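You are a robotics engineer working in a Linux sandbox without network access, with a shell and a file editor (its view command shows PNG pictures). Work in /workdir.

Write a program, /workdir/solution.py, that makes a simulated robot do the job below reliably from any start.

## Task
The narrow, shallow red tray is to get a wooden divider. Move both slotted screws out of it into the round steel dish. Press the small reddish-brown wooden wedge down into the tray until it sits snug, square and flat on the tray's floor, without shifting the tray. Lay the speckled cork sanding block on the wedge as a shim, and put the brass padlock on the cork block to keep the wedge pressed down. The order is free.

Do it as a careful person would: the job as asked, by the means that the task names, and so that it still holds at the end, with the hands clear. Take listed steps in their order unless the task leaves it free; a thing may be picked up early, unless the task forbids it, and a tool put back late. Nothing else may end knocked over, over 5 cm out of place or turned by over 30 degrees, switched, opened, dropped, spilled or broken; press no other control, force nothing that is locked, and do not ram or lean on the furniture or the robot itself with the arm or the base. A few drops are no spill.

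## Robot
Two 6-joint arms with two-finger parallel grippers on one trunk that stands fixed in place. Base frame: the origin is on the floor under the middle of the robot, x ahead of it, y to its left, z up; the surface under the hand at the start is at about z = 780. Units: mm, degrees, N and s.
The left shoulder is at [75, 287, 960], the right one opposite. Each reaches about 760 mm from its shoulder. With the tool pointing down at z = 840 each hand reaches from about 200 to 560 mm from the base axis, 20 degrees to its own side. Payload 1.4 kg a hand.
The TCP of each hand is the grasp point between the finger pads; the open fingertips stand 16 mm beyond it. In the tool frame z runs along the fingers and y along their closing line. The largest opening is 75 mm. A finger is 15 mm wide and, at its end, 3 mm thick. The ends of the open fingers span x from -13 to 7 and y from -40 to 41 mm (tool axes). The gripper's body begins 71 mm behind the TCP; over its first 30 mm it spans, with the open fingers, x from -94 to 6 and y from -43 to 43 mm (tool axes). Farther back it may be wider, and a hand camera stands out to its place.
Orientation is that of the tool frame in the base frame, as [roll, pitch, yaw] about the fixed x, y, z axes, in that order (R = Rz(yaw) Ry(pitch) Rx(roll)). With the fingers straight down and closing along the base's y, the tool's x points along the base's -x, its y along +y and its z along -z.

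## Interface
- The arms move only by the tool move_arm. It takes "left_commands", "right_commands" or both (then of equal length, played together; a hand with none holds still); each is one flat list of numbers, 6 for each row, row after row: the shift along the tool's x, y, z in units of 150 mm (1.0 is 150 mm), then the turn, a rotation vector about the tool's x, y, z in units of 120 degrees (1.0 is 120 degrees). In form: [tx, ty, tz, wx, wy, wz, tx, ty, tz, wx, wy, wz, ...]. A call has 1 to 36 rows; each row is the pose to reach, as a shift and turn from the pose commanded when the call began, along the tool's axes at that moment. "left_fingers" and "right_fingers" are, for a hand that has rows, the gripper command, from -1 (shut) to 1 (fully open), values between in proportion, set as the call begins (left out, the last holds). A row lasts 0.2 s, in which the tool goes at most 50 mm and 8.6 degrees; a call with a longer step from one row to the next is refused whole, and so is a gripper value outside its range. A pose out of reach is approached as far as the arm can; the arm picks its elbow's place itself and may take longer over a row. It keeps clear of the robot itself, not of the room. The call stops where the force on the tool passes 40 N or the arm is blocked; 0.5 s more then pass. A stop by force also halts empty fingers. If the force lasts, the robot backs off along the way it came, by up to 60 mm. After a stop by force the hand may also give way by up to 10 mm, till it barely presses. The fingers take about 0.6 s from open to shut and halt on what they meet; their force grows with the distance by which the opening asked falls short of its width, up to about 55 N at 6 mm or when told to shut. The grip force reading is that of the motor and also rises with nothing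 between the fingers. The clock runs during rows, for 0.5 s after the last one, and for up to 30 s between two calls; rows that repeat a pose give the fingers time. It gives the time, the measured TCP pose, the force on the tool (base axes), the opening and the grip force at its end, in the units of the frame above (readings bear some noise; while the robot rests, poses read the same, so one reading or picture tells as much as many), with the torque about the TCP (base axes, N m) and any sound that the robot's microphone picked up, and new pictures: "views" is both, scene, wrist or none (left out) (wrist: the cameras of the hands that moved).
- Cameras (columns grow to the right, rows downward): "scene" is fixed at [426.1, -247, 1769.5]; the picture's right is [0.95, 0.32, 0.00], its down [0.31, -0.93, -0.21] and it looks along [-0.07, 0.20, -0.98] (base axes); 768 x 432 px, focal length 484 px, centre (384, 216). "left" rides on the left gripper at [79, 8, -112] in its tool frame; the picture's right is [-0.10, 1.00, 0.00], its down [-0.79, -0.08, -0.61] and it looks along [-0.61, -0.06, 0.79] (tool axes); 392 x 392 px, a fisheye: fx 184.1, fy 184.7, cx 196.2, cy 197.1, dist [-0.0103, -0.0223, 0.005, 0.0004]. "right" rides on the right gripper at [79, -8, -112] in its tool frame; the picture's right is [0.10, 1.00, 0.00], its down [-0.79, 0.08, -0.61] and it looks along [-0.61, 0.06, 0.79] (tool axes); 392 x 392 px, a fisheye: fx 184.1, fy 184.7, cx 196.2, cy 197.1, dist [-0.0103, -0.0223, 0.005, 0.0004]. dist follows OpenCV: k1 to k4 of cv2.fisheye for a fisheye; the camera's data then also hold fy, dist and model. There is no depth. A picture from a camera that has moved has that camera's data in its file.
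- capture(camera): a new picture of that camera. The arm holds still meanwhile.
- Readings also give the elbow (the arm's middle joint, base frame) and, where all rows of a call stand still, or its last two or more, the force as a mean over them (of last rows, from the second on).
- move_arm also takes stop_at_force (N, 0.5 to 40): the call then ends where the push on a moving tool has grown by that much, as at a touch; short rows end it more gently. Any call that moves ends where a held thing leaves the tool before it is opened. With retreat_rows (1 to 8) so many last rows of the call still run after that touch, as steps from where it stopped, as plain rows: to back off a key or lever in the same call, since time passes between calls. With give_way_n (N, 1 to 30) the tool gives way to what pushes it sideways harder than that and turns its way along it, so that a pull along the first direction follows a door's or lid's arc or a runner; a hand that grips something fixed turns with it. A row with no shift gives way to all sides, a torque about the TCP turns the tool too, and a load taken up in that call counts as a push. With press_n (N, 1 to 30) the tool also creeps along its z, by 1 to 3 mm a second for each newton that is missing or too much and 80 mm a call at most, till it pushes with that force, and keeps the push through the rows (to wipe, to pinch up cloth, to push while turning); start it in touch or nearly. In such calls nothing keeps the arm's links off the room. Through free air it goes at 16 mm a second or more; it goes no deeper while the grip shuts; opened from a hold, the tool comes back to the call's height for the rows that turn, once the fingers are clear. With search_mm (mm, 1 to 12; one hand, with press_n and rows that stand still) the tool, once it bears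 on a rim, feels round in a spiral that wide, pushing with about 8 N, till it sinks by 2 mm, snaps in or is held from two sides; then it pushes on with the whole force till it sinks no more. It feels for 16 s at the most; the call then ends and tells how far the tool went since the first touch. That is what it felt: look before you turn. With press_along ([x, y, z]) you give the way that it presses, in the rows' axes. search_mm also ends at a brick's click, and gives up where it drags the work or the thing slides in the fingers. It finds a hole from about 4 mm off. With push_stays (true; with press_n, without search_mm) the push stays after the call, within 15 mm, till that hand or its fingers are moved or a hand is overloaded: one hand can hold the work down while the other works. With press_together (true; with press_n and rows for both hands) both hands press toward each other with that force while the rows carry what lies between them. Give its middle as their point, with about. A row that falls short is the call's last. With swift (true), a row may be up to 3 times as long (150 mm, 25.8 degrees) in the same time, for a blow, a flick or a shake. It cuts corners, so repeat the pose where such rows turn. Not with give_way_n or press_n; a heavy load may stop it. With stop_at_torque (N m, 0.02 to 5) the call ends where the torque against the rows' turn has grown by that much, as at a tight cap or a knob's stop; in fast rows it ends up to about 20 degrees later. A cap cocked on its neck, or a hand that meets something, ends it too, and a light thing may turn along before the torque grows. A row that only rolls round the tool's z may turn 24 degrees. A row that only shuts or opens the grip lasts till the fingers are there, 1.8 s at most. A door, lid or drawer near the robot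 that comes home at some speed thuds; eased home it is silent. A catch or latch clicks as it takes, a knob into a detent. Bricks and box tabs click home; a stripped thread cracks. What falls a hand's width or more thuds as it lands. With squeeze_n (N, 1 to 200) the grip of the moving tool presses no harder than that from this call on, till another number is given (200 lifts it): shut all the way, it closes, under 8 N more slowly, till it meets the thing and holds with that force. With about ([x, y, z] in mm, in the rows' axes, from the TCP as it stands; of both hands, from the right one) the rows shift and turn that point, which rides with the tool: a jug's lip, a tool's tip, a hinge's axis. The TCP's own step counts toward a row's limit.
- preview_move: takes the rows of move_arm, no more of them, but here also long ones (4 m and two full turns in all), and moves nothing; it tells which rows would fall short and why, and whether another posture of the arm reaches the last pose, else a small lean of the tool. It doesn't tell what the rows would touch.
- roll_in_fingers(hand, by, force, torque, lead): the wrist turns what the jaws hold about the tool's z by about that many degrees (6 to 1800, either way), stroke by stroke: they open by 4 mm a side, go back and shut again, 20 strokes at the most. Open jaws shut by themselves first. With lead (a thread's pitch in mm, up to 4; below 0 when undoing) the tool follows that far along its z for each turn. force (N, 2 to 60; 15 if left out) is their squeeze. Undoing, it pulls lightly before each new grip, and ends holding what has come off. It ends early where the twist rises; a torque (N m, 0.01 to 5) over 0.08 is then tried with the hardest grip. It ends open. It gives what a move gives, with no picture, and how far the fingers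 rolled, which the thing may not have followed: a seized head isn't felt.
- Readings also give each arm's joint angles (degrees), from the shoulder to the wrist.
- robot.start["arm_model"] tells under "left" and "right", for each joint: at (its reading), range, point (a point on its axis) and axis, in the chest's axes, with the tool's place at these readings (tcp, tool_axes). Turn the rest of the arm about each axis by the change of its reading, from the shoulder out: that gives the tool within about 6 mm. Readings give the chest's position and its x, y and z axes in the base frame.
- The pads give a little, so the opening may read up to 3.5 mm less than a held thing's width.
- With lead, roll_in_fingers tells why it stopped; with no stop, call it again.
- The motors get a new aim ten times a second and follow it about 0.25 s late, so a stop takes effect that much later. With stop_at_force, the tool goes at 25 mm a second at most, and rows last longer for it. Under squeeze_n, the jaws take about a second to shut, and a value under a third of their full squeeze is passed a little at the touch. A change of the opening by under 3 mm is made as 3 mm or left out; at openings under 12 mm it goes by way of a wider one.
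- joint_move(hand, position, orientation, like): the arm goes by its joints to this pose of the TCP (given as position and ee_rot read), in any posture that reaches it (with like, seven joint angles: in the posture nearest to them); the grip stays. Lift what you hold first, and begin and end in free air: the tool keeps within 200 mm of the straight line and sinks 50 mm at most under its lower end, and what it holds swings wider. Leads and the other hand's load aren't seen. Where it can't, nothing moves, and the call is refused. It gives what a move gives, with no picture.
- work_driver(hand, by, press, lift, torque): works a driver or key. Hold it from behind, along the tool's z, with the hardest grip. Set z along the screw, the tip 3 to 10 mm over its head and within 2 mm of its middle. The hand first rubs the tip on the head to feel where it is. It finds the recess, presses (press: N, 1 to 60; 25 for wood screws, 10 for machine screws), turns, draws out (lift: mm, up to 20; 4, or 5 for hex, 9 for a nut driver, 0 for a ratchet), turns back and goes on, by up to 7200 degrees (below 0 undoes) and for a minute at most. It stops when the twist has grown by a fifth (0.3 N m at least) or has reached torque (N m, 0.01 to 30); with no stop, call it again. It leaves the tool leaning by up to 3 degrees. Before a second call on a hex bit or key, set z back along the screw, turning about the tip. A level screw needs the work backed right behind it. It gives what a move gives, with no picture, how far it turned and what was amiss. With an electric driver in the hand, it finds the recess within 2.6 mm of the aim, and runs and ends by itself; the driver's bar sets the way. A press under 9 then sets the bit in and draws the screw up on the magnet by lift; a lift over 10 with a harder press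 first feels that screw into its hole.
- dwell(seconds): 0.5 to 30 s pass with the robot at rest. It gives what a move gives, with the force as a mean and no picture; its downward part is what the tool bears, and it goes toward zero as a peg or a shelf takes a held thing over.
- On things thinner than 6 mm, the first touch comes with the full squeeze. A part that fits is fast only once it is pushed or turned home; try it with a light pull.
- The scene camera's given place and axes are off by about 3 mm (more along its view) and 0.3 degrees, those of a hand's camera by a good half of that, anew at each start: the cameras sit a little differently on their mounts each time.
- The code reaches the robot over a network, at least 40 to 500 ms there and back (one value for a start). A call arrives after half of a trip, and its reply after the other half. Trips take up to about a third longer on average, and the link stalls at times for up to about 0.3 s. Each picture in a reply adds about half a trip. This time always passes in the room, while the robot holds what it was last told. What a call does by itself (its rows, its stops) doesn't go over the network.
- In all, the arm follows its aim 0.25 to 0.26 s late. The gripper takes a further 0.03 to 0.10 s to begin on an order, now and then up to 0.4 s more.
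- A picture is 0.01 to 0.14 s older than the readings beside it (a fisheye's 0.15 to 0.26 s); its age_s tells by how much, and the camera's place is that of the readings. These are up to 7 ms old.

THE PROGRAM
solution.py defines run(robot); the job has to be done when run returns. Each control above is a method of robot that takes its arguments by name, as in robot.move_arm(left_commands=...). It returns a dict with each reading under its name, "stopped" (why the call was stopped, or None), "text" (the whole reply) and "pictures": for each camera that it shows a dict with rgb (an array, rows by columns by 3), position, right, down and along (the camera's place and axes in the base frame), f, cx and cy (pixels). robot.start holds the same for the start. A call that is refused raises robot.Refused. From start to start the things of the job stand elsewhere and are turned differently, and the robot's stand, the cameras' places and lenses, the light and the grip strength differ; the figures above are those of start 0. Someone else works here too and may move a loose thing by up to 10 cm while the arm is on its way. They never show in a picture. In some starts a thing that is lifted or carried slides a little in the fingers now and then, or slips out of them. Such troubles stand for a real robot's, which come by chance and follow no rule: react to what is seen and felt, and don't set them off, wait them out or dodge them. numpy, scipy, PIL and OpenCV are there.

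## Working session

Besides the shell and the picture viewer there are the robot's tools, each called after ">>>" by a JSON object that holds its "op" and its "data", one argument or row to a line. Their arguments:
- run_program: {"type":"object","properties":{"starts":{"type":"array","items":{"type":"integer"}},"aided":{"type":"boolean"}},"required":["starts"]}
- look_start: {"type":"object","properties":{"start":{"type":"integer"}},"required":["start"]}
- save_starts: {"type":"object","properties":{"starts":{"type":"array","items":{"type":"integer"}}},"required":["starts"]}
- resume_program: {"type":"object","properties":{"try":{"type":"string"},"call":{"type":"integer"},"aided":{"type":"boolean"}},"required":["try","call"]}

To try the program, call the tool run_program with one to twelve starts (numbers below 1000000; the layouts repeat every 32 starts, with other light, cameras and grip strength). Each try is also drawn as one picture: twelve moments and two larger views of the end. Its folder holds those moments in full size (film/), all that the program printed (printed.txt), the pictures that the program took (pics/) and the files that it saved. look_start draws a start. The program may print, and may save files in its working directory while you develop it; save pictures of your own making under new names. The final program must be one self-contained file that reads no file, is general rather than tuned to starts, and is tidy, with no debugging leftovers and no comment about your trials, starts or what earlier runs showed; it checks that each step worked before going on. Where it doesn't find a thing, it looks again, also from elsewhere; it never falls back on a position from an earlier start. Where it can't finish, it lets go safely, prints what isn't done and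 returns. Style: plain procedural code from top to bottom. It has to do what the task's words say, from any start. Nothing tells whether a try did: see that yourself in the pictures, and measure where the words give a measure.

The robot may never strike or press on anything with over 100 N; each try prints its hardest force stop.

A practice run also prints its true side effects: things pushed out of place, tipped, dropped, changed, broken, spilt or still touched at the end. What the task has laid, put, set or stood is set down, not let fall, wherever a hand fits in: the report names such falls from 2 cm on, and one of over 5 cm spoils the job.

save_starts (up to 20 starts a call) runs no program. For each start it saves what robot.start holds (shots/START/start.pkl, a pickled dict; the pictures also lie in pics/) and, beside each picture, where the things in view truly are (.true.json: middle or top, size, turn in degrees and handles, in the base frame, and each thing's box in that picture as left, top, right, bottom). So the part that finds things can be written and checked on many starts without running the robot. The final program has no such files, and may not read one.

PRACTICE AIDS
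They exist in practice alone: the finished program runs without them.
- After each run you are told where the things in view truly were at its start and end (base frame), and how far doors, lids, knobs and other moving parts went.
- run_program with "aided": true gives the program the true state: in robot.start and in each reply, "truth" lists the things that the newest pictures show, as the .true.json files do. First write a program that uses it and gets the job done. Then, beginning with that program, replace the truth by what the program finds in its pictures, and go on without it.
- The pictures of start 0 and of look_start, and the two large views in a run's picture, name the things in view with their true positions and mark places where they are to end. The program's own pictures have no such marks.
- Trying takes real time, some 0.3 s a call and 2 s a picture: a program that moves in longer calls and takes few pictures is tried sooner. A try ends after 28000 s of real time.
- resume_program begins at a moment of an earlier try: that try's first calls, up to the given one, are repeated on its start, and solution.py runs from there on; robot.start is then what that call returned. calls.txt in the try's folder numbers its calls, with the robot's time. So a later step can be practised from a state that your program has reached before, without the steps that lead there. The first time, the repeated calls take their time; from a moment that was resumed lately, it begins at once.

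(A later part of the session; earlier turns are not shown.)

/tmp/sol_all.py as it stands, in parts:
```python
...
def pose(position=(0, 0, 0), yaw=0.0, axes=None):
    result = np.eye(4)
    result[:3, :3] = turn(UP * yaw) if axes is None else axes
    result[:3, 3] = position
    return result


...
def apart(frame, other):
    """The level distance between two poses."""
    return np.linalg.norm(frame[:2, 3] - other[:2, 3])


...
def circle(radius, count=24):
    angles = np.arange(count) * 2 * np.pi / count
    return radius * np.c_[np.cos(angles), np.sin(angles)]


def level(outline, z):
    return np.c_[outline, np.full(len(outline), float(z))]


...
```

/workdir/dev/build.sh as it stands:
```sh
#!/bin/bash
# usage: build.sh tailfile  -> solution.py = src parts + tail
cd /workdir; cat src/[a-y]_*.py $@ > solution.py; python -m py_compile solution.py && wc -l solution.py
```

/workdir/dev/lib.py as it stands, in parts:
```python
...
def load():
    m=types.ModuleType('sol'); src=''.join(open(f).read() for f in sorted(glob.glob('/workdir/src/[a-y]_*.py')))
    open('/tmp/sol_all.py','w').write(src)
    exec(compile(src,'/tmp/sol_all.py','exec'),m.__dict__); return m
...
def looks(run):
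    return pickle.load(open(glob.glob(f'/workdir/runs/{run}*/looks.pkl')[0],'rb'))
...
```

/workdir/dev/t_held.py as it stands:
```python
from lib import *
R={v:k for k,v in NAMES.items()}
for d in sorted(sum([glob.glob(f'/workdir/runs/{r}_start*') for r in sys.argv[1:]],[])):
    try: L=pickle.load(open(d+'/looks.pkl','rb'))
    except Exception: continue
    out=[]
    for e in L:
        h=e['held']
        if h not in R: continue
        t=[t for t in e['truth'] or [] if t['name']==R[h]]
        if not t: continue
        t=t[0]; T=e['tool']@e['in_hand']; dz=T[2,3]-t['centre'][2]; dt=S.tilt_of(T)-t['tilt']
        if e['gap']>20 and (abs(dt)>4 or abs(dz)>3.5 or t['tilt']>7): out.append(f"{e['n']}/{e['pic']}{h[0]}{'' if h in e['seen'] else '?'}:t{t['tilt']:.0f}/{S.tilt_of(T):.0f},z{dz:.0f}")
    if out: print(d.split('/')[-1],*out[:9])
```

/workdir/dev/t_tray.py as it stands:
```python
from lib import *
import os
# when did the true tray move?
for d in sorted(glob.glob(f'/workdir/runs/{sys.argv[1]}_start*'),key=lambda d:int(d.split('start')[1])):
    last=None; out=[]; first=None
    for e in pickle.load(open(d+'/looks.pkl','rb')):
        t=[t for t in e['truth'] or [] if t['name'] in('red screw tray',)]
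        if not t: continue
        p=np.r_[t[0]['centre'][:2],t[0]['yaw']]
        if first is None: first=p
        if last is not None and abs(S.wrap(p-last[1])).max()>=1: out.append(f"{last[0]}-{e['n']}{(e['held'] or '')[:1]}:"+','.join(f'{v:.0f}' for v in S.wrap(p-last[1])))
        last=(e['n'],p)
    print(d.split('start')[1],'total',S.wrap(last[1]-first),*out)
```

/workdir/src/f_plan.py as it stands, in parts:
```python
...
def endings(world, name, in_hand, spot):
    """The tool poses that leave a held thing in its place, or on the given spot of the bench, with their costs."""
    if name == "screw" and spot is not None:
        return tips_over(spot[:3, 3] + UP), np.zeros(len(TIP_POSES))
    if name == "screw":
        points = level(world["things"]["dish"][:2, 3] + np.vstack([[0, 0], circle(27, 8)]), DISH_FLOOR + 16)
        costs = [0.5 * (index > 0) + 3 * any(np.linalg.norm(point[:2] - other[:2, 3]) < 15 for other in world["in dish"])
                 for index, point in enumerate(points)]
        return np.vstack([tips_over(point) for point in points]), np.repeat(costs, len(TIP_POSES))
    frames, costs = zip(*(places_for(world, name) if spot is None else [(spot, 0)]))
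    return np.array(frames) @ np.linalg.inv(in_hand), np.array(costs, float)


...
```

>>> {"op": "run_program", "data": {
  "starts": [12,14,16,3,20,21,22],
  "aided": true
}}

```text
start 12: the program ran to its end; ended at 270 s after 91 calls; force stops 0; side effects: none; picture: runs/016_start12/film.png
truly, at the start (base frame, mm): slotted screw middle [551.0, -42.0, 791.0], turned -75.0 degrees; steel dish middle [519.0, 175.0, 790.0], turned 105.0 degrees; slotted screw middle [562.0, -85.0, 791.0], turned -75.0 degrees; wood offcut middle [450.0, -101.0, 789.0], turned -165.0 degrees; screw tray top [556.0, -61.0, 784.0], turned -75.0 degrees; sanding block middle [444.0, -307.0, 795.0], turned -174.0 degrees; padlock middle [396.0, 45.0, 787.0], turned -82.0 degrees; stay nut middle [504.0, 160.0, 788.0], turned 130.0 degrees; stay nut middle [514.0, 195.0, 788.0], turned 105.0 degrees; stay nut middle [539.0, 169.0, 788.0], turned 155.0 degrees; red screw tray middle [556.0, -61.0, 786.0], turned -75.0 degrees; middle bench drawer middle [490.0, 10.0, 650.0], slid to 0.0 (shut 0.0, open 328.0)
truly, at the end (base frame, mm): slotted screw middle [494.0, 184.0, 787.0], turned 128.0 degrees; steel dish middle [519.0, 175.0, 790.0], turned 105.0 degrees; slotted screw middle [520.0, 173.0, 787.0], turned -82.0 degrees; wood offcut middle [554.0, -64.0, 793.0], turned 14.0 degrees; screw tray top [555.0, -62.0, 784.0], turned -75.0 degrees; sanding block middle [553.0, -62.0, 817.0], turned -164.0 degrees; padlock middle [562.0, -61.0, 839.0], turned -75.0 degrees; stay nut middle [514.0, 195.0, 788.0], turned 105.0 degrees; right bench drawer middle [490.0, -484.0, 650.0], slid to 0.0 (shut 0.0, open 328.0); left bench drawer middle [491.0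, 503.0, 650.0], slid to 0.0 (shut 0.0, open 328.0); stay nut middle [504.0, 160.0, 788.0], turned 130.0 degrees; stay nut middle [539.0, 169.0, 788.0], turned 155.0 degrees
truly, parts that move: middle bench drawer slides from 0 (shut) to 328 (open) mm: 0 at the start, 0 to 0 on the way, 0 at the end; left bench drawer slides from 0 (shut) to 328 (open) mm: 0 at the start, 0 to 0 on the way, 0 at the end; right bench drawer slides from 0 (shut) to 328 (open) mm: 0 at the start, 0 to 0 on the way, 0 at the end; near latch rod of the blue locker door slides from 0 (shut) to 16 (open) mm: 0 at the start, 0 to 0 on the way, 0 at the end; latch spindle of the blue locker door turns from 0 (shut) to 60 (open) degrees: 0 at the start, 0 to 0 on the way, 0 at the end
The job is done.
calls 91 t 270.3

start 14: the program ran to its end; ended at 224 s after 73 calls; force stops 0; side effects: none; picture: runs/016_start14/film.png
truly, at the start (base frame, mm): slotted screw middle [521.0, -143.0, 791.0], turned 45.0 degrees; steel dish middle [535.0, 37.0, 790.0], turned 95.0 degrees; slotted screw middle [553.0, -112.0, 791.0], turned 45.0 degrees; wood offcut middle [352.0, -197.0, 789.0], turned -4.0 degrees; screw tray top [535.0, -129.0, 784.0], turned 45.0 degrees; sanding block middle [383.0, -312.0, 795.0], turned -59.0 degrees; padlock middle [325.0, 34.0, 787.0], turned 28.0 degrees; stay nut middle [518.0, 25.0, 788.0], turned 120.0 degrees; stay nut middle [533.0, 58.0, 788.0], turned 95.0 degrees; red screw tray middle [535.0, -129.0, 786.0], turned 45.0 degrees; stay nut middle [554.0, 28.0, 788.0], turned 145.0 degrees; middle bench drawer middle [440.0, 10.0, 650.0], slid to 0.0 (shut 0.0, open 328.0); hardwood block middle [640.0, -435.0, 805.0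], turned -177.0 degrees; right bench drawer middle [440.0, -484.0, 650.0], slid to 0.0 (shut 0.0, open 328.0); punch middle [660.0, -535.0, 791.0], turned -3.0 degrees
truly, at the end (base frame, mm): slotted screw middle [532.0, 33.0, 787.0], turned 100.0 degrees; steel dish middle [535.0, 37.0, 790.0], turned 95.0 degrees; slotted screw middle [512.0, 10.0, 790.0], turned 44.0 degrees; wood offcut middle [532.0, -130.0, 793.0], turned -44.0 degrees; screw tray top [535.0, -129.0, 784.0], turned 45.0 degrees; sanding block middle [535.0, -130.0, 817.0], turned 45.0 degrees; padlock middle [539.0, -125.0, 839.0], turned -45.0 degrees; right bench drawer middle [440.0, -484.0, 650.0], slid to 0.0 (shut 0.0, open 328.0); left bench drawer middle [441.0, 503.0, 650.0], slid to 0.0 (shut 0.0, open 328.0); hardwood block middle [640.0, -435.0, 805.0], turned -177.0 degrees; punch middle [660.0, -535.0, 791.0], turned -3.0 degrees
truly, parts that move: middle bench drawer slides from 0 (shut) to 328 (open) mm: 0 at the start, 0 to 0 on the way, 0 at the end; right bench drawer slides from 0 (shut) to 328 (open) mm: 0 at the start, 0 to 0 on the way, 0 at the end; left bench drawer slides from 0 (shut) to 328 (open) mm: 0 at the start, 0 to 0 on the way, 0 at the end; near latch rod of the blue locker door slides from 0 (shut) to 16 (open) mm: 0 at the start, 0 to 0 on the way, 0 at the end; latch spindle of the blue locker door turns from 0 (shut) to 60 (open) degrees: 0 at the start, 0 to 0 on the way, 0 at the end
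The job is done.
calls 73 t 223.6

start 16: the program ran to its end; ended at 267 s after 84 calls; force stops 0; side effects: none; picture: runs/016_start16/film.png
truly, at the start (base frame, mm): steel dish middle [582.0, 231.0, 790.0], turned 66.0 degrees; wood offcut middle [440.0, -94.0, 789.0], turned 59.0 degrees; screw tray top [500.0, 80.0, 784.0], turned 172.0 degrees; sanding block middle [633.0, -116.0, 795.0], turned 46.0 degrees; padlock middle [443.0, 298.0, 787.0], turned 50.0 degrees; red screw tray middle [500.0, 80.0, 786.0], turned 172.0 degrees; stay nut middle [561.0, 229.0, 788.0], turned 91.0 degrees; stay nut middle [595.0, 214.0, 788.0], turned 116.0 degrees; stay nut middle [591.0, 250.0, 788.0], turned 66.0 degrees; middle bench drawer middle [540.0, 160.0, 650.0], slid to 0.0 (shut 0.0, open 328.0)
truly, at the end (base frame, mm): steel dish middle [582.0, 231.0, 790.0], turned 66.0 degrees; wood offcut middle [501.0, 78.0, 793.0], turned 84.0 degrees; screw tray top [500.0, 80.0, 784.0], turned 172.0 degrees; sanding block middle [503.0, 77.0, 817.0], turned 39.0 degrees; padlock middle [490.0, 77.0, 839.0], turned 82.0 degrees; stay nut middle [561.0, 229.0, 788.0], turned 91.0 degrees; stay nut middle [591.0, 250.0, 788.0], turned 66.0 degrees; right bench drawer middle [540.0, -333.0, 650.0], slid to 0.0 (shut 0.0, open 328.0)
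truly, parts that move: middle bench drawer slides from 0 (shut) to 328 (open) mm: 0 at the start, 0 to 0 on the way, 0 at the end; near latch rod of the blue locker door slides from 0 (shut) to 16 (open) mm: 0 at the start, 0 to 0 on the way, 0 at the end; latch spindle of the blue locker door turns from 0 (shut) to 60 (open) degrees: 0 at the start, 0 to 0 on the way, 0 at the end; right bench drawer slides from 0 (shut) to 328 (open) mm: 0 at the start, 0 to 0 on the way, 0 at the end; left bench drawer slides from 0 (shut) to 328 (open) mm: 0 at the start, 0 to 0 on the way, 0 at the end
The job is done.
calls 84 t 266.3

start 3: the program ran to its end; ended at 193 s after 75 calls; force stops 0; side effects: none; picture: runs/016_start3/film.png
truly, at the start (base frame, mm): slotted screw middle [507.0, -127.0, 791.0], turned 17.0 degrees; steel dish middle [479.0, 55.0, 790.0], turned -174.0 degrees; slotted screw middle [550.0, -114.0, 791.0], turned 17.0 degrees; wood offcut middle [314.0, -205.0, 789.0], turned 88.0 degrees; screw tray top [526.0, -121.0, 784.0], turned 17.0 degrees; sanding block middle [418.0, -268.0, 795.0], turned 35.0 degrees; padlock middle [363.0, -24.0, 787.0], turned -142.0 degrees; stay nut middle [458.0, 53.0, 788.0], turned -174.0 degrees; stay nut middle [492.0, 38.0, 788.0], turned -149.0 degrees; stay nut middle [487.0, 74.0, 788.0], turned -124.0 degrees; red screw tray middle [526.0, -121.0, 786.0], turned 17.0 degrees; middle bench drawer middle [440.0, 10.0, 650.0], slid to 0.0 (shut 0.0, open 328.0); hardwood block middle [640.0, -435.0, 805.0], turned -177.0 degrees; right bench drawer middle [440.0, -484.0, 650.0], slid to 0.0 (shut 0.0, open 328.0)
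truly, at the end (base frame, mm): slotted screw middle [483.0, 57.0, 791.0], turned 31.0 degrees; steel dish middle [479.0, 55.0, 790.0], turned -174.0 degrees; slotted screw middle [462.0, 37.0, 791.0], turned 46.0 degrees; wood offcut middle [526.0, -120.0, 793.0], turned 109.0 degrees; screw tray top [526.0, -121.0, 784.0], turned 17.0 degrees; sanding block middle [526.0, -121.0, 817.0], turned 17.0 degrees; padlock middle [515.0, -124.0, 839.0], turned 108.0 degrees; right bench drawer middle [440.0, -484.0, 650.0], slid to 0.0 (shut 0.0, open 328.0); left bench drawer middle [441.0, 503.0, 650.0], slid to 0.0 (shut 0.0, open 328.0); hardwood block middle [640.0, -435.0, 805.0], turned -177.0 degrees; punch middle [660.0, -535.0, 791.0], turned -3.0 degrees
truly, parts that move: middle bench drawer slides from 0 (shut) to 328 (open) mm: 0 at the start, 0 to 0 on the way, 0 at the end; right bench drawer slides from 0 (shut) to 328 (open) mm: 0 at the start, 0 to 0 on the way, 0 at the end; left bench drawer slides from 0 (shut) to 328 (open) mm: 0 at the start, 0 to 0 on the way, 0 at the end; near latch rod of the blue locker door slides from 0 (shut) to 16 (open) mm: 0 at the start, 0 to 0 on the way, 0 at the end
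The job is done.
calls 75 t 193.1

start 20: the program ran to its end; ended at 230 s after 78 calls; force stops 0; side effects: none; picture: runs/016_start20/film.png
truly, at the start (base frame, mm): steel dish middle [493.0, 273.0, 790.0], turned -2.0 degrees; wood offcut middle [397.0, -104.0, 789.0], turned -88.0 degrees; screw tray top [447.0, 19.0, 784.0], turned -102.0 degrees; sanding block middle [449.0, -234.0, 795.0], turned -52.0 degrees; padlock middle [339.0, 0.0, 787.0], turned -74.0 degrees; red screw tray middle [447.0, 19.0, 786.0], turned -102.0 degrees; stay nut middle [482.0, 255.0, 788.0], turned 48.0 degrees; stay nut middle [483.0, 291.0, 788.0], turned 23.0 degrees; stay nut middle [514.0, 272.0, 788.0], turned -2.0 degrees; middle bench drawer middle [440.0, 110.0, 650.0], slid to 0.0 (shut 0.0, open 328.0); hardwood block middle [640.0, -335.0, 805.0], turned -177.0 degrees; right bench drawer middle [440.0, -384.0, 650.0], slid to 0.0 (shut 0.0, open 328.0); near latch rod of the blue locker door middle [662.0, 312.0, 793.0], slid to 0.0 (shut 0.0, open 16.0)
truly, at the end (base frame, mm): steel dish middle [493.0, 273.0, 790.0], turned -2.0 degrees; wood offcut middle [446.0, 15.0, 793.0], turned -12.0 degrees; screw tray top [447.0, 19.0, 784.0], turned -102.0 degrees; sanding block middle [447.0, 16.0, 817.0], turned 78.0 degrees; padlock middle [456.0, 15.0, 839.0], turned -102.0 degrees; stay nut middle [483.0, 291.0, 788.0], turned 23.0 degrees; stay nut middle [482.0, 255.0, 788.0], turned 48.0 degrees; stay nut middle [514.0, 272.0, 788.0], turned -2.0 degrees; right bench drawer middle [440.0, -384.0, 650.0], slid to 0.0 (shut 0.0, open 328.0); punch middle [660.0, -435.0, 791.0], turned -3.0 degrees; left bench drawer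 middle [441.0, 603.0, 650.0], slid to 0.0 (shut 0.0, open 328.0); hardwood block middle [640.0, -335.0, 805.0], turned -177.0 degrees
truly, parts that move: middle bench drawer slides from 0 (shut) to 328 (open) mm: 0 at the start, 0 to 0 on the way, 0 at the end; right bench drawer slides from 0 (shut) to 328 (open) mm: 0 at the start, 0 to 0 on the way, 0 at the end; near latch rod of the blue locker door slides from 0 (shut) to 16 (open) mm: 0 at the start, 0 to 0 on the way, 0 at the end; left bench drawer slides from 0 (shut) to 328 (open) mm: 0 at the start, 0 to 0 on the way, 0 at the end; latch spindle of the blue locker door turns from 0 (shut) to 60 (open) degrees: 0 at the start, 0 to 0 on the way, 0 at the end
The job is done.
calls 78 t 229.6

start 21: the program ran to its end; ended at 246 s after 86 calls; force stops 0; side effects: none; picture: runs/016_start21/film.png
truly, at the start (base frame, mm): slotted screw middle [595.0, -34.0, 791.0], turned 157.0 degrees; steel dish middle [541.0, 126.0, 790.0], turned 173.0 degrees; slotted screw middle [554.0, -16.0, 791.0], turned 157.0 degrees; wood offcut middle [418.0, -83.0, 789.0], turned -178.0 degrees; screw tray top [577.0, -26.0, 784.0], turned 157.0 degrees; sanding block middle [435.0, -175.0, 795.0], turned -159.0 degrees; padlock middle [424.0, 0.0, 787.0], turned 36.0 degrees; stay nut middle [520.0, 128.0, 788.0], turned 173.0 degrees; stay nut middle [549.0, 106.0, 788.0], turned -162.0 degrees; stay nut middle [554.0, 143.0, 788.0], turned -137.0 degrees; red screw tray middle [577.0, -26.0, 786.0], turned 157.0 degrees; middle bench drawer middle [490.0, 110.0, 650.0], slid to 0.0 (shut 0.0, open 328.0)
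truly, at the end (base frame, mm): slotted screw middle [541.0, 124.0, 787.0], turned -136.0 degrees; steel dish middle [541.0, 126.0, 790.0], turned 173.0 degrees; slotted screw middle [504.0, 124.0, 790.0], turned -179.0 degrees; wood offcut middle [576.0, -24.0, 793.0], turned -113.0 degrees; screw tray top [577.0, -26.0, 784.0], turned 157.0 degrees; sanding block middle [582.0, -25.0, 817.0], turned -159.0 degrees; padlock middle [567.0, -22.0, 839.0], turned 68.0 degrees; right bench drawer middle [490.0, -384.0, 650.0], slid to 0.0 (shut 0.0, open 328.0); left bench drawer middle [491.0, 603.0, 650.0], slid to 0.0 (shut 0.0, open 328.0)
truly, parts that move: middle bench drawer slides from 0 (shut) to 328 (open) mm: 0 at the start, 0 to 0 on the way, 0 at the end; left bench drawer slides from 0 (shut) to 328 (open) mm: 0 at the start, 0 to 0 on the way, 0 at the end; right bench drawer slides from 0 (shut) to 328 (open) mm: 0 at the start, 0 to 0 on the way, 0 at the end; near latch rod of the blue locker door slides from 0 (shut) to 16 (open) mm: 0 at the start, 0 to 0 on the way, 0 at the end; latch spindle of the blue locker door turns from 0 (shut) to 60 (open) degrees: 0 at the start, 0 to 0 on the way, 0 at the end
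The job is done.
calls 86 t 246.0

start 22: the program ran to its end; ended at 203 s after 75 calls; force stops 0; side effects: none; picture: runs/016_start22/film.png
truly, at the start (base frame, mm): slotted screw middle [558.0, -100.0, 791.0], turned -116.0 degrees; steel dish middle [518.0, 76.0, 790.0], turned -17.0 degrees; slotted screw middle [538.0, -141.0, 791.0], turned -116.0 degrees; wood offcut middle [400.0, -68.0, 789.0], turned -82.0 degrees; screw tray top [549.0, -118.0, 784.0], turned -116.0 degrees; sanding block middle [442.0, -339.0, 795.0], turned -34.0 degrees; padlock middle [407.0, 120.0, 787.0], turned 7.0 degrees; stay nut middle [503.0, 61.0, 788.0], turned 33.0 degrees; stay nut middle [513.0, 96.0, 788.0], turned 8.0 degrees; red screw tray middle [549.0, -118.0, 786.0], turned -116.0 degrees; stay nut middle [538.0, 70.0, 788.0], turned -17.0 degrees; middle bench drawer middle [490.0, 10.0, 650.0], slid to 0.0 (shut 0.0, open 328.0)
truly, at the end (base frame, mm): slotted screw middle [490.0, 73.0, 791.0], turned -86.0 degrees; steel dish middle [518.0, 76.0, 790.0], turned -17.0 degrees; slotted screw middle [500.0, 56.0, 799.0], turned -102.0 degrees; wood offcut middle [550.0, -118.0, 793.0], turned -27.0 degrees; screw tray top [549.0, -118.0, 784.0], turned -116.0 degrees; sanding block middle [552.0, -118.0, 817.0], turned 19.0 degrees; padlock middle [555.0, -108.0, 839.0], turned -26.0 degrees; right bench drawer middle [490.0, -484.0, 650.0], slid to 0.0 (shut 0.0, open 328.0); left bench drawer middle [491.0, 503.0, 650.0], slid to 0.0 (shut 0.0, open 328.0)
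truly, parts that move: middle bench drawer slides from 0 (shut) to 328 (open) mm: 0 at the start, 0 to 0 on the way, 0 at the end; left bench drawer slides from 0 (shut) to 328 (open) mm: 0 at the start, 0 to 0 on the way, 0 at the end; right bench drawer slides from 0 (shut) to 328 (open) mm: 0 at the start, 0 to 0 on the way, 0 at the end; near latch rod of the blue locker door slides from 0 (shut) to 16 (open) mm: 0 at the start, 0 to 0 on the way, 0 at the end
The job is done.
calls 75 t 202.8
```

```bash
cd /workdir && dev/sm 016; cd dev; python t_tray.py 016; python t_held.py 016; grep -h "SLID\|Error" ../runs/016*/log.txt | cut -c1-200; cd ..; python - <<'E'
def sub(f,a,b):
    s=open(f).read(); assert s.count(a)==1,(f,a); open(f,'w').write(s.replace(a,b))
sub('src/f_plan.py','''        points = level(world["things"]["dish"][:2, 3] + np.vstack([[0, 0], circle(27, 8)]), DISH_FLOOR + 16)
        costs = [0.5 * (index > 0) + 3 * any(np.linalg.norm(point[:2] - other[:2, 3]) < 15 for other in world["in dish"])
                 for index, point in enumerate(points)]
''','''        offsets = np.vstack([circle(7, 4), circle(27, 8)])
        points = level(world["things"]["dish"][:2, 3] + offsets, DISH_FLOOR + 16)
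        taken = [any(apart(pose(point), other) < 9 for other in world["in dish"]) for point in points]
        costs = np.linalg.norm(offsets, axis=1) / 7 - 1 + 3 * np.array(taken)
''')
E
dev/build.sh dev/x_trace.py
```

```text
12: scr scr [wed moved@41] wed cor pad 
14: scr scr wed cor pad 
16: scr scr wed [cor lost@52] cor pad 
20: scr scr wed cor pad 
21: scr scr wed cor pad 
22: scr scr wed cor pad 
3: scr scr wed cor pad 
3 total [0. 0. 0.]
12 total [-1. -1.  0.] 52-54:-1,0,0 58-62:0,-1,0
14 total [0. 0. 0.]
16 total [0. 0. 0.]
20 total [0. 0. 0.]
21 total [0. 0. 0.]
22 total [0. 0. 0.]
016_start12 48/40w:t2/7,z-5 49/41w:t5/1,z-4 50/42w:t5/0,z-4 51/43w:t6/0,z-4 52/44w:t6/1,z-5
016_start14 66/54p:t5/1,z1 67/55p:t5/0,z1 68/56p:t5/0,z-0
016_start16 75/62p:t6/1,z-0 76/63p:t6/0,z-0 77/64p:t5/1,z-1
016_start3 64/52p:t5/1,z-1 65/53p:t6/0,z-2 66/54p:t7/0,z-2 67/55p:t8/0,z-2 68/56p:t8/0,z-2 69/57p:t8/1,z-3 70/58p:t8/0,z-3
1699 solution.py
```

>>> {"op": "run_program", "data": {
  "starts": [23,24,25,27,28,29,30,31],
  "aided": true
}}

```text
start 23: the program ran to its end; ended at 195 s after 73 calls; force stops 0; side effects: none; picture: runs/017_start23/film.png
truly, at the start (base frame, mm): slotted screw middle [541.0, -150.0, 791.0], turned 43.0 degrees; steel dish middle [491.0, 142.0, 790.0], turned 59.0 degrees; slotted screw middle [574.0, -119.0, 791.0], turned 43.0 degrees; wood offcut middle [426.0, -152.0, 789.0], turned 3.0 degrees; screw tray top [556.0, -136.0, 784.0], turned 43.0 degrees; sanding block middle [453.0, -277.0, 795.0], turned -166.0 degrees; padlock middle [560.0, -3.0, 787.0], turned 101.0 degrees; stay nut middle [470.0, 142.0, 788.0], turned 83.0 degrees; stay nut middle [501.0, 124.0, 788.0], turned 109.0 degrees; stay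 nut middle [502.0, 160.0, 788.0], turned 58.0 degrees; red screw tray middle [556.0, -136.0, 786.0], turned 43.0 degrees; middle bench drawer middle [490.0, 10.0, 650.0], slid to 0.0 (shut 0.0, open 328.0)
truly, at the end (base frame, mm): slotted screw middle [481.0, 136.0, 788.0], turned 62.0 degrees; steel dish middle [491.0, 142.0, 790.0], turned 59.0 degrees; wood offcut middle [556.0, -137.0, 793.0], turned -45.0 degrees; screw tray top [556.0, -136.0, 784.0], turned 43.0 degrees; sanding block middle [558.0, -137.0, 817.0], turned -137.0 degrees; padlock middle [550.0, -143.0, 839.0], turned 132.0 degrees; right bench drawer middle [490.0, -483.0, 650.0], slid to 0.0 (shut 0.0, open 328.0); left bench drawer middle [490.0, 503.0, 650.0], slid to 0.0 (shut 0.0, open 328.0); stay nut middle [470.0, 142.0, 788.0], turned 83.0 degrees; stay nut middle [502.0, 160.0, 788.0], turned 59.0 degrees; stay nut middle [501.0, 124.0, 788.0], turned 109.0 degrees
truly, parts that move: middle bench drawer slides from 0 (shut) to 328 (open) mm: 0 at the start, 0 to 0 on the way, 0 at the end; left bench drawer slides from 0 (shut) to 328 (open) mm: 0 at the start, 0 to 0 on the way, 0 at the end; right bench drawer slides from 0 (shut) to 328 (open) mm: 0 at the start, 0 to 0 on the way, 0 at the end; near latch rod of the blue locker door slides from 0 (shut) to 16 (open) mm: 0 at the start, 0 to 0 on the way, 0 at the end; latch spindle of the blue locker door turns from 0 (shut) to 60 (open) degrees: 0 at the start, 0 to 0 on the way, 0 at the end
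The job is done.
calls 73 t 194.9

start 24: the program ran to its end; ended at 305 s after 101 calls; force stops 0; side effects: none; picture: runs/017_start24/film.png
truly, at the start (base frame, mm): slotted screw middle [550.0, -13.0, 791.0], turned -24.0 degrees; steel dish middle [506.0, 220.0, 790.0], turned -115.0 degrees; slotted screw middle [591.0, -31.0, 791.0], turned -24.0 degrees; wood offcut middle [389.0, -169.0, 789.0], turned -120.0 degrees; screw tray top [568.0, -21.0, 784.0], turned -24.0 degrees; sanding block middle [534.0, -156.0, 795.0], turned 82.0 degrees; padlock middle [382.0, -26.0, 787.0], turned 35.0 degrees; stay nut middle [497.0, 201.0, 788.0], turned -115.0 degrees; stay nut middle [494.0, 237.0, 788.0], turned -65.0 degrees; stay nut middle [527.0, 222.0, 788.0], turned -90.0 degrees; red screw tray middle [568.0, -21.0, 786.0], turned -24.0 degrees; middle bench drawer middle [490.0, 110.0, 650.0], slid to 0.0 (shut 0.0, open 328.0)
truly, at the end (base frame, mm): steel dish middle [506.0, 220.0, 790.0], turned -115.0 degrees; slotted screw middle [511.0, 211.0, 787.0], turned 44.0 degrees; wood offcut middle [570.0, -22.0, 793.0], turned -115.0 degrees; screw tray top [568.0, -21.0, 784.0], turned -24.0 degrees; sanding block middle [574.0, -25.0, 817.0], turned 20.0 degrees; padlock middle [564.0, -19.0, 839.0], turned 69.0 degrees; stay nut middle [494.0, 237.0, 788.0], turned -65.0 degrees; stay nut middle [497.0, 201.0, 788.0], turned -115.0 degrees; stay nut middle [527.0, 222.0, 788.0], turned -90.0 degrees; right bench drawer middle [490.0, -384.0, 650.0], slid to 0.0 (shut 0.0, open 328.0); left bench drawer middle [491.0, 603.0, 650.0], slid to 0.0 (shut 0.0, open 328.0)
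truly, parts that move: middle bench drawer slides from 0 (shut) to 328 (open) mm: 0 at the start, 0 to 0 on the way, 0 at the end; left bench drawer slides from 0 (shut) to 328 (open) mm: 0 at the start, 0 to 0 on the way, 0 at the end; right bench drawer slides from 0 (shut) to 328 (open) mm: 0 at the start, 0 to 0 on the way, 0 at the end; near latch rod of the blue locker door slides from 0 (shut) to 16 (open) mm: 0 at the start, 0 to 0 on the way, 0 at the end; latch spindle of the blue locker door turns from 0 (shut) to 60 (open) degrees: 0 at the start, 0 to 0 on the way, 0 at the end
The job is done.
calls 101 t 304.8

start 25: the program ran to its end; ended at 230 s after 84 calls; force stops 0; side effects: none; picture: runs/017_start25/film.png
truly, at the start (base frame, mm): steel dish middle [487.0, 221.0, 790.0], turned 124.0 degrees; wood offcut middle [503.0, -125.0, 789.0], turned 3.0 degrees; screw tray top [566.0, 33.0, 784.0], turned -92.0 degrees; sanding block middle [484.0, -310.0, 795.0], turned -127.0 degrees; padlock middle [468.0, -13.0, 787.0], turned -82.0 degrees; stay nut middle [478.0, 202.0, 788.0], turned 149.0 degrees; stay nut middle [475.0, 238.0, 788.0], turned 124.0 degrees; stay nut middle [508.0, 222.0, 788.0], turned 174.0 degrees; red screw tray middle [566.0, 33.0, 786.0], turned -92.0 degrees; middle bench drawer middle [490.0, 60.0, 650.0], slid to 0.0 (shut 0.0, open 328.0)
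truly, at the end (base frame, mm): steel dish middle [487.0, 221.0, 790.0], turned 124.0 degrees; wood offcut middle [567.0, 28.0, 793.0], turned 0.0 degrees; screw tray top [567.0, 32.0, 784.0], turned -92.0 degrees; sanding block middle [565.0, 27.0, 817.0], turned -154.0 degrees; padlock middle [576.0, 24.0, 839.0], turned -122.0 degrees; stay nut middle [475.0, 238.0, 788.0], turned 124.0 degrees; stay nut middle [478.0, 202.0, 788.0], turned 149.0 degrees; stay nut middle [508.0, 222.0, 788.0], turned 174.0 degrees; right bench drawer middle [490.0, -434.0, 650.0], slid to 0.0 (shut 0.0, open 328.0); left bench drawer middle [491.0, 553.0, 650.0], slid to 0.0 (shut 0.0, open 328.0)
truly, parts that move: middle bench drawer slides from 0 (shut) to 328 (open) mm: 0 at the start, 0 to 0 on the way, 0 at the end; left bench drawer slides from 0 (shut) to 328 (open) mm: 0 at the start, 0 to 0 on the way, 0 at the end; right bench drawer slides from 0 (shut) to 328 (open) mm: 0 at the start, 0 to 0 on the way, 0 at the end; near latch rod of the blue locker door slides from 0 (shut) to 16 (open) mm: 0 at the start, 0 to 0 on the way, 0 at the end; latch spindle of the blue locker door turns from 0 (shut) to 60 (open) degrees: 0 at the start, 0 to 0 on the way, 0 at the end
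The job is done.
calls 84 t 230.3

start 27: the program ran to its end; ended at 191 s after 75 calls; force stops 0; side effects: none; picture: runs/017_start27/film.png
truly, at the start (base frame, mm): slotted screw middle [527.0, -138.0, 791.0], turned -170.0 degrees; steel dish middle [513.0, 33.0, 790.0], turned 65.0 degrees; slotted screw middle [482.0, -145.0, 791.0], turned -170.0 degrees; wood offcut middle [377.0, -252.0, 789.0], turned -96.0 degrees; screw tray top [507.0, -141.0, 784.0], turned -170.0 degrees; sanding block middle [466.0, -360.0, 795.0], turned -81.0 degrees; padlock middle [383.0, 104.0, 787.0], turned 112.0 degrees; stay nut middle [492.0, 31.0, 788.0], turned 90.0 degrees; stay nut middle [525.0, 16.0, 788.0], turned 115.0 degrees; stay nut middle [522.0, 52.0, 788.0], turned 65.0 degrees; red screw tray middle [507.0, -141.0, 786.0], turned -170.0 degrees; middle bench drawer middle [440.0, 10.0, 650.0], slid to 0.0 (shut 0.0, open 328.0); right bench drawer middle [440.0, -484.0, 650.0], slid to 0.0 (shut 0.0, open 328.0); hardwood block middle [640.0, -435.0, 805.0], turned -177.0 degrees
truly, at the end (base frame, mm): steel dish middle [513.0, 33.0, 790.0], turned 65.0 degrees; slotted screw middle [505.0, 30.0, 790.0], turned 152.0 degrees; wood offcut middle [503.0, -143.0, 793.0], turned -81.0 degrees; screw tray top [506.0, -142.0, 784.0], turned -170.0 degrees; sanding block middle [503.0, -144.0, 817.0], turned 9.0 degrees; padlock middle [496.0, -144.0, 839.0], turned 100.0 degrees; right bench drawer middle [440.0, -484.0, 650.0], slid to 0.0 (shut 0.0, open 328.0); left bench drawer middle [441.0, 503.0, 650.0], slid to 0.0 (shut 0.0, open 328.0); hardwood block middle [640.0, -435.0, 805.0], turned -177.0 degrees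; punch middle [660.0, -535.0, 791.0], turned -3.0 degrees; red screw tray middle [506.0, -142.0, 786.0], turned -170.0 degrees
truly, parts that move: middle bench drawer slides from 0 (shut) to 328 (open) mm: 0 at the start, 0 to 0 on the way, 0 at the end; right bench drawer slides from 0 (shut) to 328 (open) mm: 0 at the start, 0 to 0 on the way, 0 at the end; left bench drawer slides from 0 (shut) to 328 (open) mm: 0 at the start, 0 to 0 on the way, 0 at the end; near latch rod of the blue locker door slides from 0 (shut) to 16 (open) mm: 0 at the start, 0 to 0 on the way, 0 at the end
The job is done.
calls 75 t 190.9

start 28: the program ran to its end; ended at 321 s after 106 calls; force stops 0; side effects: none; picture: runs/017_start28/film.png
truly, at the start (base frame, mm): steel dish middle [470.0, 141.0, 790.0], turned -129.0 degrees; wood offcut middle [385.0, -245.0, 789.0], turned 176.0 degrees; screw tray top [495.0, -16.0, 784.0], turned -6.0 degrees; sanding block middle [425.0, -162.0, 795.0], turned -169.0 degrees; padlock middle [355.0, 48.0, 787.0], turned -170.0 degrees; red screw tray middle [495.0, -16.0, 786.0], turned -6.0 degrees; stay nut middle [457.0, 124.0, 788.0], turned -129.0 degrees; stay nut middle [462.0, 160.0, 788.0], turned -79.0 degrees; left bench drawer middle [441.0, 553.0, 650.0], slid to 0.0 (shut 0.0, open 328.0); stay nut middle [491.0, 138.0, 788.0], turned -104.0 degrees; middle bench drawer middle [440.0, 60.0, 650.0], slid to 0.0 (shut 0.0, open 328.0)
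truly, at the end (base frame, mm): steel dish middle [470.0, 141.0, 790.0], turned -129.0 degrees; wood offcut middle [495.0, -15.0, 793.0], turned 86.0 degrees; screw tray top [495.0, -16.0, 784.0], turned -6.0 degrees; sanding block middle [494.0, -16.0, 817.0], turned 174.0 degrees; padlock middle [483.0, -20.0, 839.0], turned 113.0 degrees; right bench drawer middle [440.0, -434.0, 650.0], slid to 0.0 (shut 0.0, open 328.0); stay nut middle [462.0, 160.0, 788.0], turned -79.0 degrees; left bench drawer middle [441.0, 553.0, 650.0], slid to 0.0 (shut 0.0, open 328.0); stay nut middle [457.0, 124.0, 788.0], turned -129.0 degrees; punch middle [660.0, -485.0, 791.0], turned -3.0 degrees; stay nut middle [491.0, 138.0, 788.0], turned -104.0 degrees; hardwood block middle [640.0, -385.0, 805.0], turned -177.0 degrees
truly, parts that move: left bench drawer slides from 0 (shut) to 328 (open) mm: 0 at the start, 0 to 0 on the way, 0 at the end; middle bench drawer slides from 0 (shut) to 328 (open) mm: 0 at the start, 0 to 0 on the way, 0 at the end; right bench drawer slides from 0 (shut) to 328 (open) mm: 0 at the start, 0 to 0 on the way, 0 at the end; near latch rod of the blue locker door slides from 0 (shut) to 16 (open) mm: 0 at the start, 0 to 0 on the way, 0 at the end; latch spindle of the blue locker door turns from 0 (shut) to 60 (open) degrees: 0 at the start, 0 to 0 on the way, 0 at the end
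The job is done.
calls 106 t 320.5

start 29: the program ran to its end; ended at 193 s after 75 calls; force stops 0; side effects: none; picture: runs/017_start29/film.png
truly, at the start (base frame, mm): slotted screw middle [547.0, -99.0, 791.0], turned -155.0 degrees; steel dish middle [522.0, 60.0, 790.0], turned -6.0 degrees; wood offcut middle [485.0, -224.0, 789.0], turned -71.0 degrees; screw tray top [529.0, -107.0, 784.0], turned -155.0 degrees; sanding block middle [419.0, -353.0, 795.0], turned -91.0 degrees; padlock middle [394.0, 22.0, 787.0], turned 92.0 degrees; stay nut middle [510.0, 43.0, 788.0], turned 44.0 degrees; stay nut middle [513.0, 79.0, 788.0], turned 19.0 degrees; red screw tray middle [529.0, -107.0, 786.0], turned -155.0 degrees; stay nut middle [543.0, 58.0, 788.0], turned -6.0 degrees; middle bench drawer middle [440.0, 10.0, 650.0], slid to 0.0 (shut 0.0, open 328.0); hardwood block middle [640.0, -435.0, 805.0], turned -177.0 degrees; right bench drawer middle [440.0, -484.0, 650.0], slid to 0.0 (shut 0.0, open 328.0)
truly, at the end (base frame, mm): steel dish middle [522.0, 60.0, 790.0], turned -6.0 degrees; wood offcut middle [529.0, -107.0, 793.0], turned -65.0 degrees; screw tray top [529.0, -107.0, 784.0], turned -155.0 degrees; sanding block middle [531.0, -107.0, 817.0], turned 26.0 degrees; padlock middle [523.0, -112.0, 839.0], turned 116.0 degrees; right bench drawer middle [440.0, -484.0, 650.0], slid to 0.0 (shut 0.0, open 328.0); left bench drawer middle [441.0, 503.0, 650.0], slid to 0.0 (shut 0.0, open 328.0); hardwood block middle [640.0, -435.0, 805.0], turned -177.0 degrees; punch middle [660.0, -535.0, 791.0], turned -3.0 degrees
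truly, parts that move: middle bench drawer slides from 0 (shut) to 328 (open) mm: 0 at the start, 0 to 0 on the way, 0 at the end; right bench drawer slides from 0 (shut) to 328 (open) mm: 0 at the start, 0 to 0 on the way, 0 at the end; left bench drawer slides from 0 (shut) to 328 (open) mm: 0 at the start, 0 to 0 on the way, 0 at the end; near latch rod of the blue locker door slides from 0 (shut) to 16 (open) mm: 0 at the start, 0 to 0 on the way, 0 at the end; latch spindle of the blue locker door turns from 0 (shut) to 60 (open) degrees: 0 at the start, 0 to 0 on the way, 0 at the end
The job is done.
calls 75 t 192.8

start 30: the program ran to its end; ended at 192 s after 73 calls; force stops 0; side effects: none; picture: runs/017_start30/film.png
truly, at the start (base frame, mm): steel dish middle [533.0, 77.0, 790.0], turned 96.0 degrees; wood offcut middle [384.0, -62.0, 789.0], turned -149.0 degrees; screw tray top [524.0, -83.0, 784.0], turned 9.0 degrees; sanding block middle [453.0, -244.0, 795.0], turned -23.0 degrees; padlock middle [331.0, 34.0, 787.0], turned 163.0 degrees; stay nut middle [516.0, 64.0, 788.0], turned 121.0 degrees; red screw tray middle [524.0, -83.0, 786.0], turned 9.0 degrees; stay nut middle [531.0, 98.0, 788.0], turned 96.0 degrees; stay nut middle [552.0, 69.0, 788.0], turned 146.0 degrees; middle bench drawer middle [440.0, 60.0, 650.0], slid to 0.0 (shut 0.0, open 328.0)
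truly, at the end (base frame, mm): steel dish middle [533.0, 77.0, 790.0], turned 96.0 degrees; wood offcut middle [521.0, -84.0, 793.0], turned 102.0 degrees; screw tray top [524.0, -83.0, 784.0], turned 9.0 degrees; sanding block middle [519.0, -85.0, 817.0], turned 10.0 degrees; padlock middle [512.0, -85.0, 839.0], turned 101.0 degrees; right bench drawer middle [440.0, -434.0, 650.0], slid to 0.0 (shut 0.0, open 328.0); left bench drawer middle [441.0, 553.0, 650.0], slid to 0.0 (shut 0.0, open 328.0); punch middle [660.0, -485.0, 791.0], turned -3.0 degrees; hardwood block middle [640.0, -385.0, 805.0], turned -177.0 degrees
truly, parts that move: middle bench drawer slides from 0 (shut) to 328 (open) mm: 0 at the start, 0 to 0 on the way, 0 at the end; left bench drawer slides from 0 (shut) to 328 (open) mm: 0 at the start, 0 to 0 on the way, 0 at the end; right bench drawer slides from 0 (shut) to 328 (open) mm: 0 at the start, 0 to 0 on the way, 0 at the end; near latch rod of the blue locker door slides from 0 (shut) to 16 (open) mm: 0 at the start, 0 to 0 on the way, 0 at the end
The job is done.
calls 73 t 192.1

start 31: the program ran to its end; ended at 219 s after 83 calls; force stops 0; side effects: none; picture: runs/017_start31/film.png
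truly, at the start (base frame, mm): slotted screw middle [574.0, -71.0, 791.0], turned 125.0 degrees; steel dish middle [521.0, 119.0, 790.0], turned 18.0 degrees; slotted screw middle [547.0, -34.0, 791.0], turned 125.0 degrees; wood offcut middle [410.0, -90.0, 789.0], turned -179.0 degrees; screw tray top [562.0, -54.0, 784.0], turned 125.0 degrees; sanding block middle [578.0, -201.0, 795.0], turned -169.0 degrees; padlock middle [434.0, -9.0, 787.0], turned -86.0 degrees; stay nut middle [505.0, 133.0, 788.0], turned 43.0 degrees; stay nut middle [517.0, 98.0, 788.0], turned 68.0 degrees; red screw tray middle [562.0, -54.0, 786.0], turned 125.0 degrees; stay nut middle [541.0, 125.0, 788.0], turned 18.0 degrees; middle bench drawer middle [490.0, 10.0, 650.0], slid to 0.0 (shut 0.0, open 328.0)
truly, at the end (base frame, mm): slotted screw middle [534.0, 113.0, 791.0], turned 102.0 degrees; steel dish middle [521.0, 119.0, 790.0], turned 18.0 degrees; wood offcut middle [561.0, -56.0, 793.0], turned -145.0 degrees; screw tray top [561.0, -55.0, 784.0], turned 125.0 degrees; sanding block middle [562.0, -56.0, 817.0], turned -145.0 degrees; padlock middle [568.0, -50.0, 839.0], turned -55.0 degrees; left bench drawer middle [491.0, 503.0, 650.0], slid to 0.0 (shut 0.0, open 328.0); right bench drawer middle [490.0, -484.0, 650.0], slid to 0.0 (shut 0.0, open 328.0); stay nut middle [505.0, 133.0, 788.0], turned 43.0 degrees
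truly, parts that move: middle bench drawer slides from 0 (shut) to 328 (open) mm: 0 at the start, 0 to 0 on the way, 0 at the end; left bench drawer slides from 0 (shut) to 328 (open) mm: 0 at the start, 0 to 0 on the way, 0 at the end; right bench drawer slides from 0 (shut) to 328 (open) mm: 0 at the start, 0 to 0 on the way, 0 at the end; near latch rod of the blue locker door slides from 0 (shut) to 16 (open) mm: 0 at the start, 0 to 0 on the way, 0 at the end; latch spindle of the blue locker door turns from 0 (shut) to 60 (open) degrees: 0 at the start, 0 to 0 on the way, 0 at the end
The job is done.
calls 83 t 219.3
```

```bash
cd /workdir && dev/sm 017; cd dev; python t_tray.py 017; python t_held.py 017 | grep -v "p:" ; grep -h "SLID\|Error" ../runs/017*/log.txt | cut -c1-200; cat > t_end.py <<'E'
from lib import *
# last true places of the screws, relative to the dish
for d in sorted(sum([glob.glob(f'/workdir/runs/{r}_start*') for r in sys.argv[1:]],[])):
    L=pickle.load(open(d+'/looks.pkl','rb')); dish=None; last=None
    for e in L:
        for t in e['truth'] or []:
            if t['name']=='steel dish': dish=np.array(t['centre'])
        s=[np.array(t['centre']) for t in e['truth'] or [] if t['name']=='slotted screw']
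        if len(s)==2: last=(e['n'],s)
    print(d.split('/')[-1],last[0],[(int(np.hypot(*(p-dish)[:2])),int(p[2])) for p in last[1]],end='; ')
E
python t_end.py 017
```

```text
23: scr scr wed cor pad 
24: scr scr wed cor STOP@78 [pad dropped@81] pad 
25: scr scr wed cor pad 
27: scr scr wed cor pad 
28: scr [scr lost@22] scr wed cor STOP@73 [pad dropped@76] STOP@85 [pad dropped@88] pad 
29: scr scr wed cor pad 
30: scr scr wed cor pad 
31: scr scr wed cor pad 
23 total [0. 0. 0.]
24 total [0. 0. 0.]
25 total [ 1. -1.  0.] 19-21s:1,-1,0
27 total [-1. -1.  0.] 43-47:-1,-1,0
28 total [0. 0. 0.]
29 total [0. 0. 0.]
30 total [0. 0. 0.]
31 total [-1. -1.  0.] 43-44w:-1,-1,0
017_start23 35/30w:t2/0,z-4
017_start23 73 [(11, 788), (6, 791)]; 017_start24 101 [(23, 788), (10, 787)]; 017_start25 68 [(5, 787), (15, 791)]; 017_start27 75 [(9, 787), (8, 790)]; 017_start28 103 [(11, 787), (2, 787)]; 017_start29 74 [(5, 787), (9, 791)]; 017_start30 71 [(14, 788), (8, 791)]; 017_start31 83 [(14, 791), (8, 787)]; 
```

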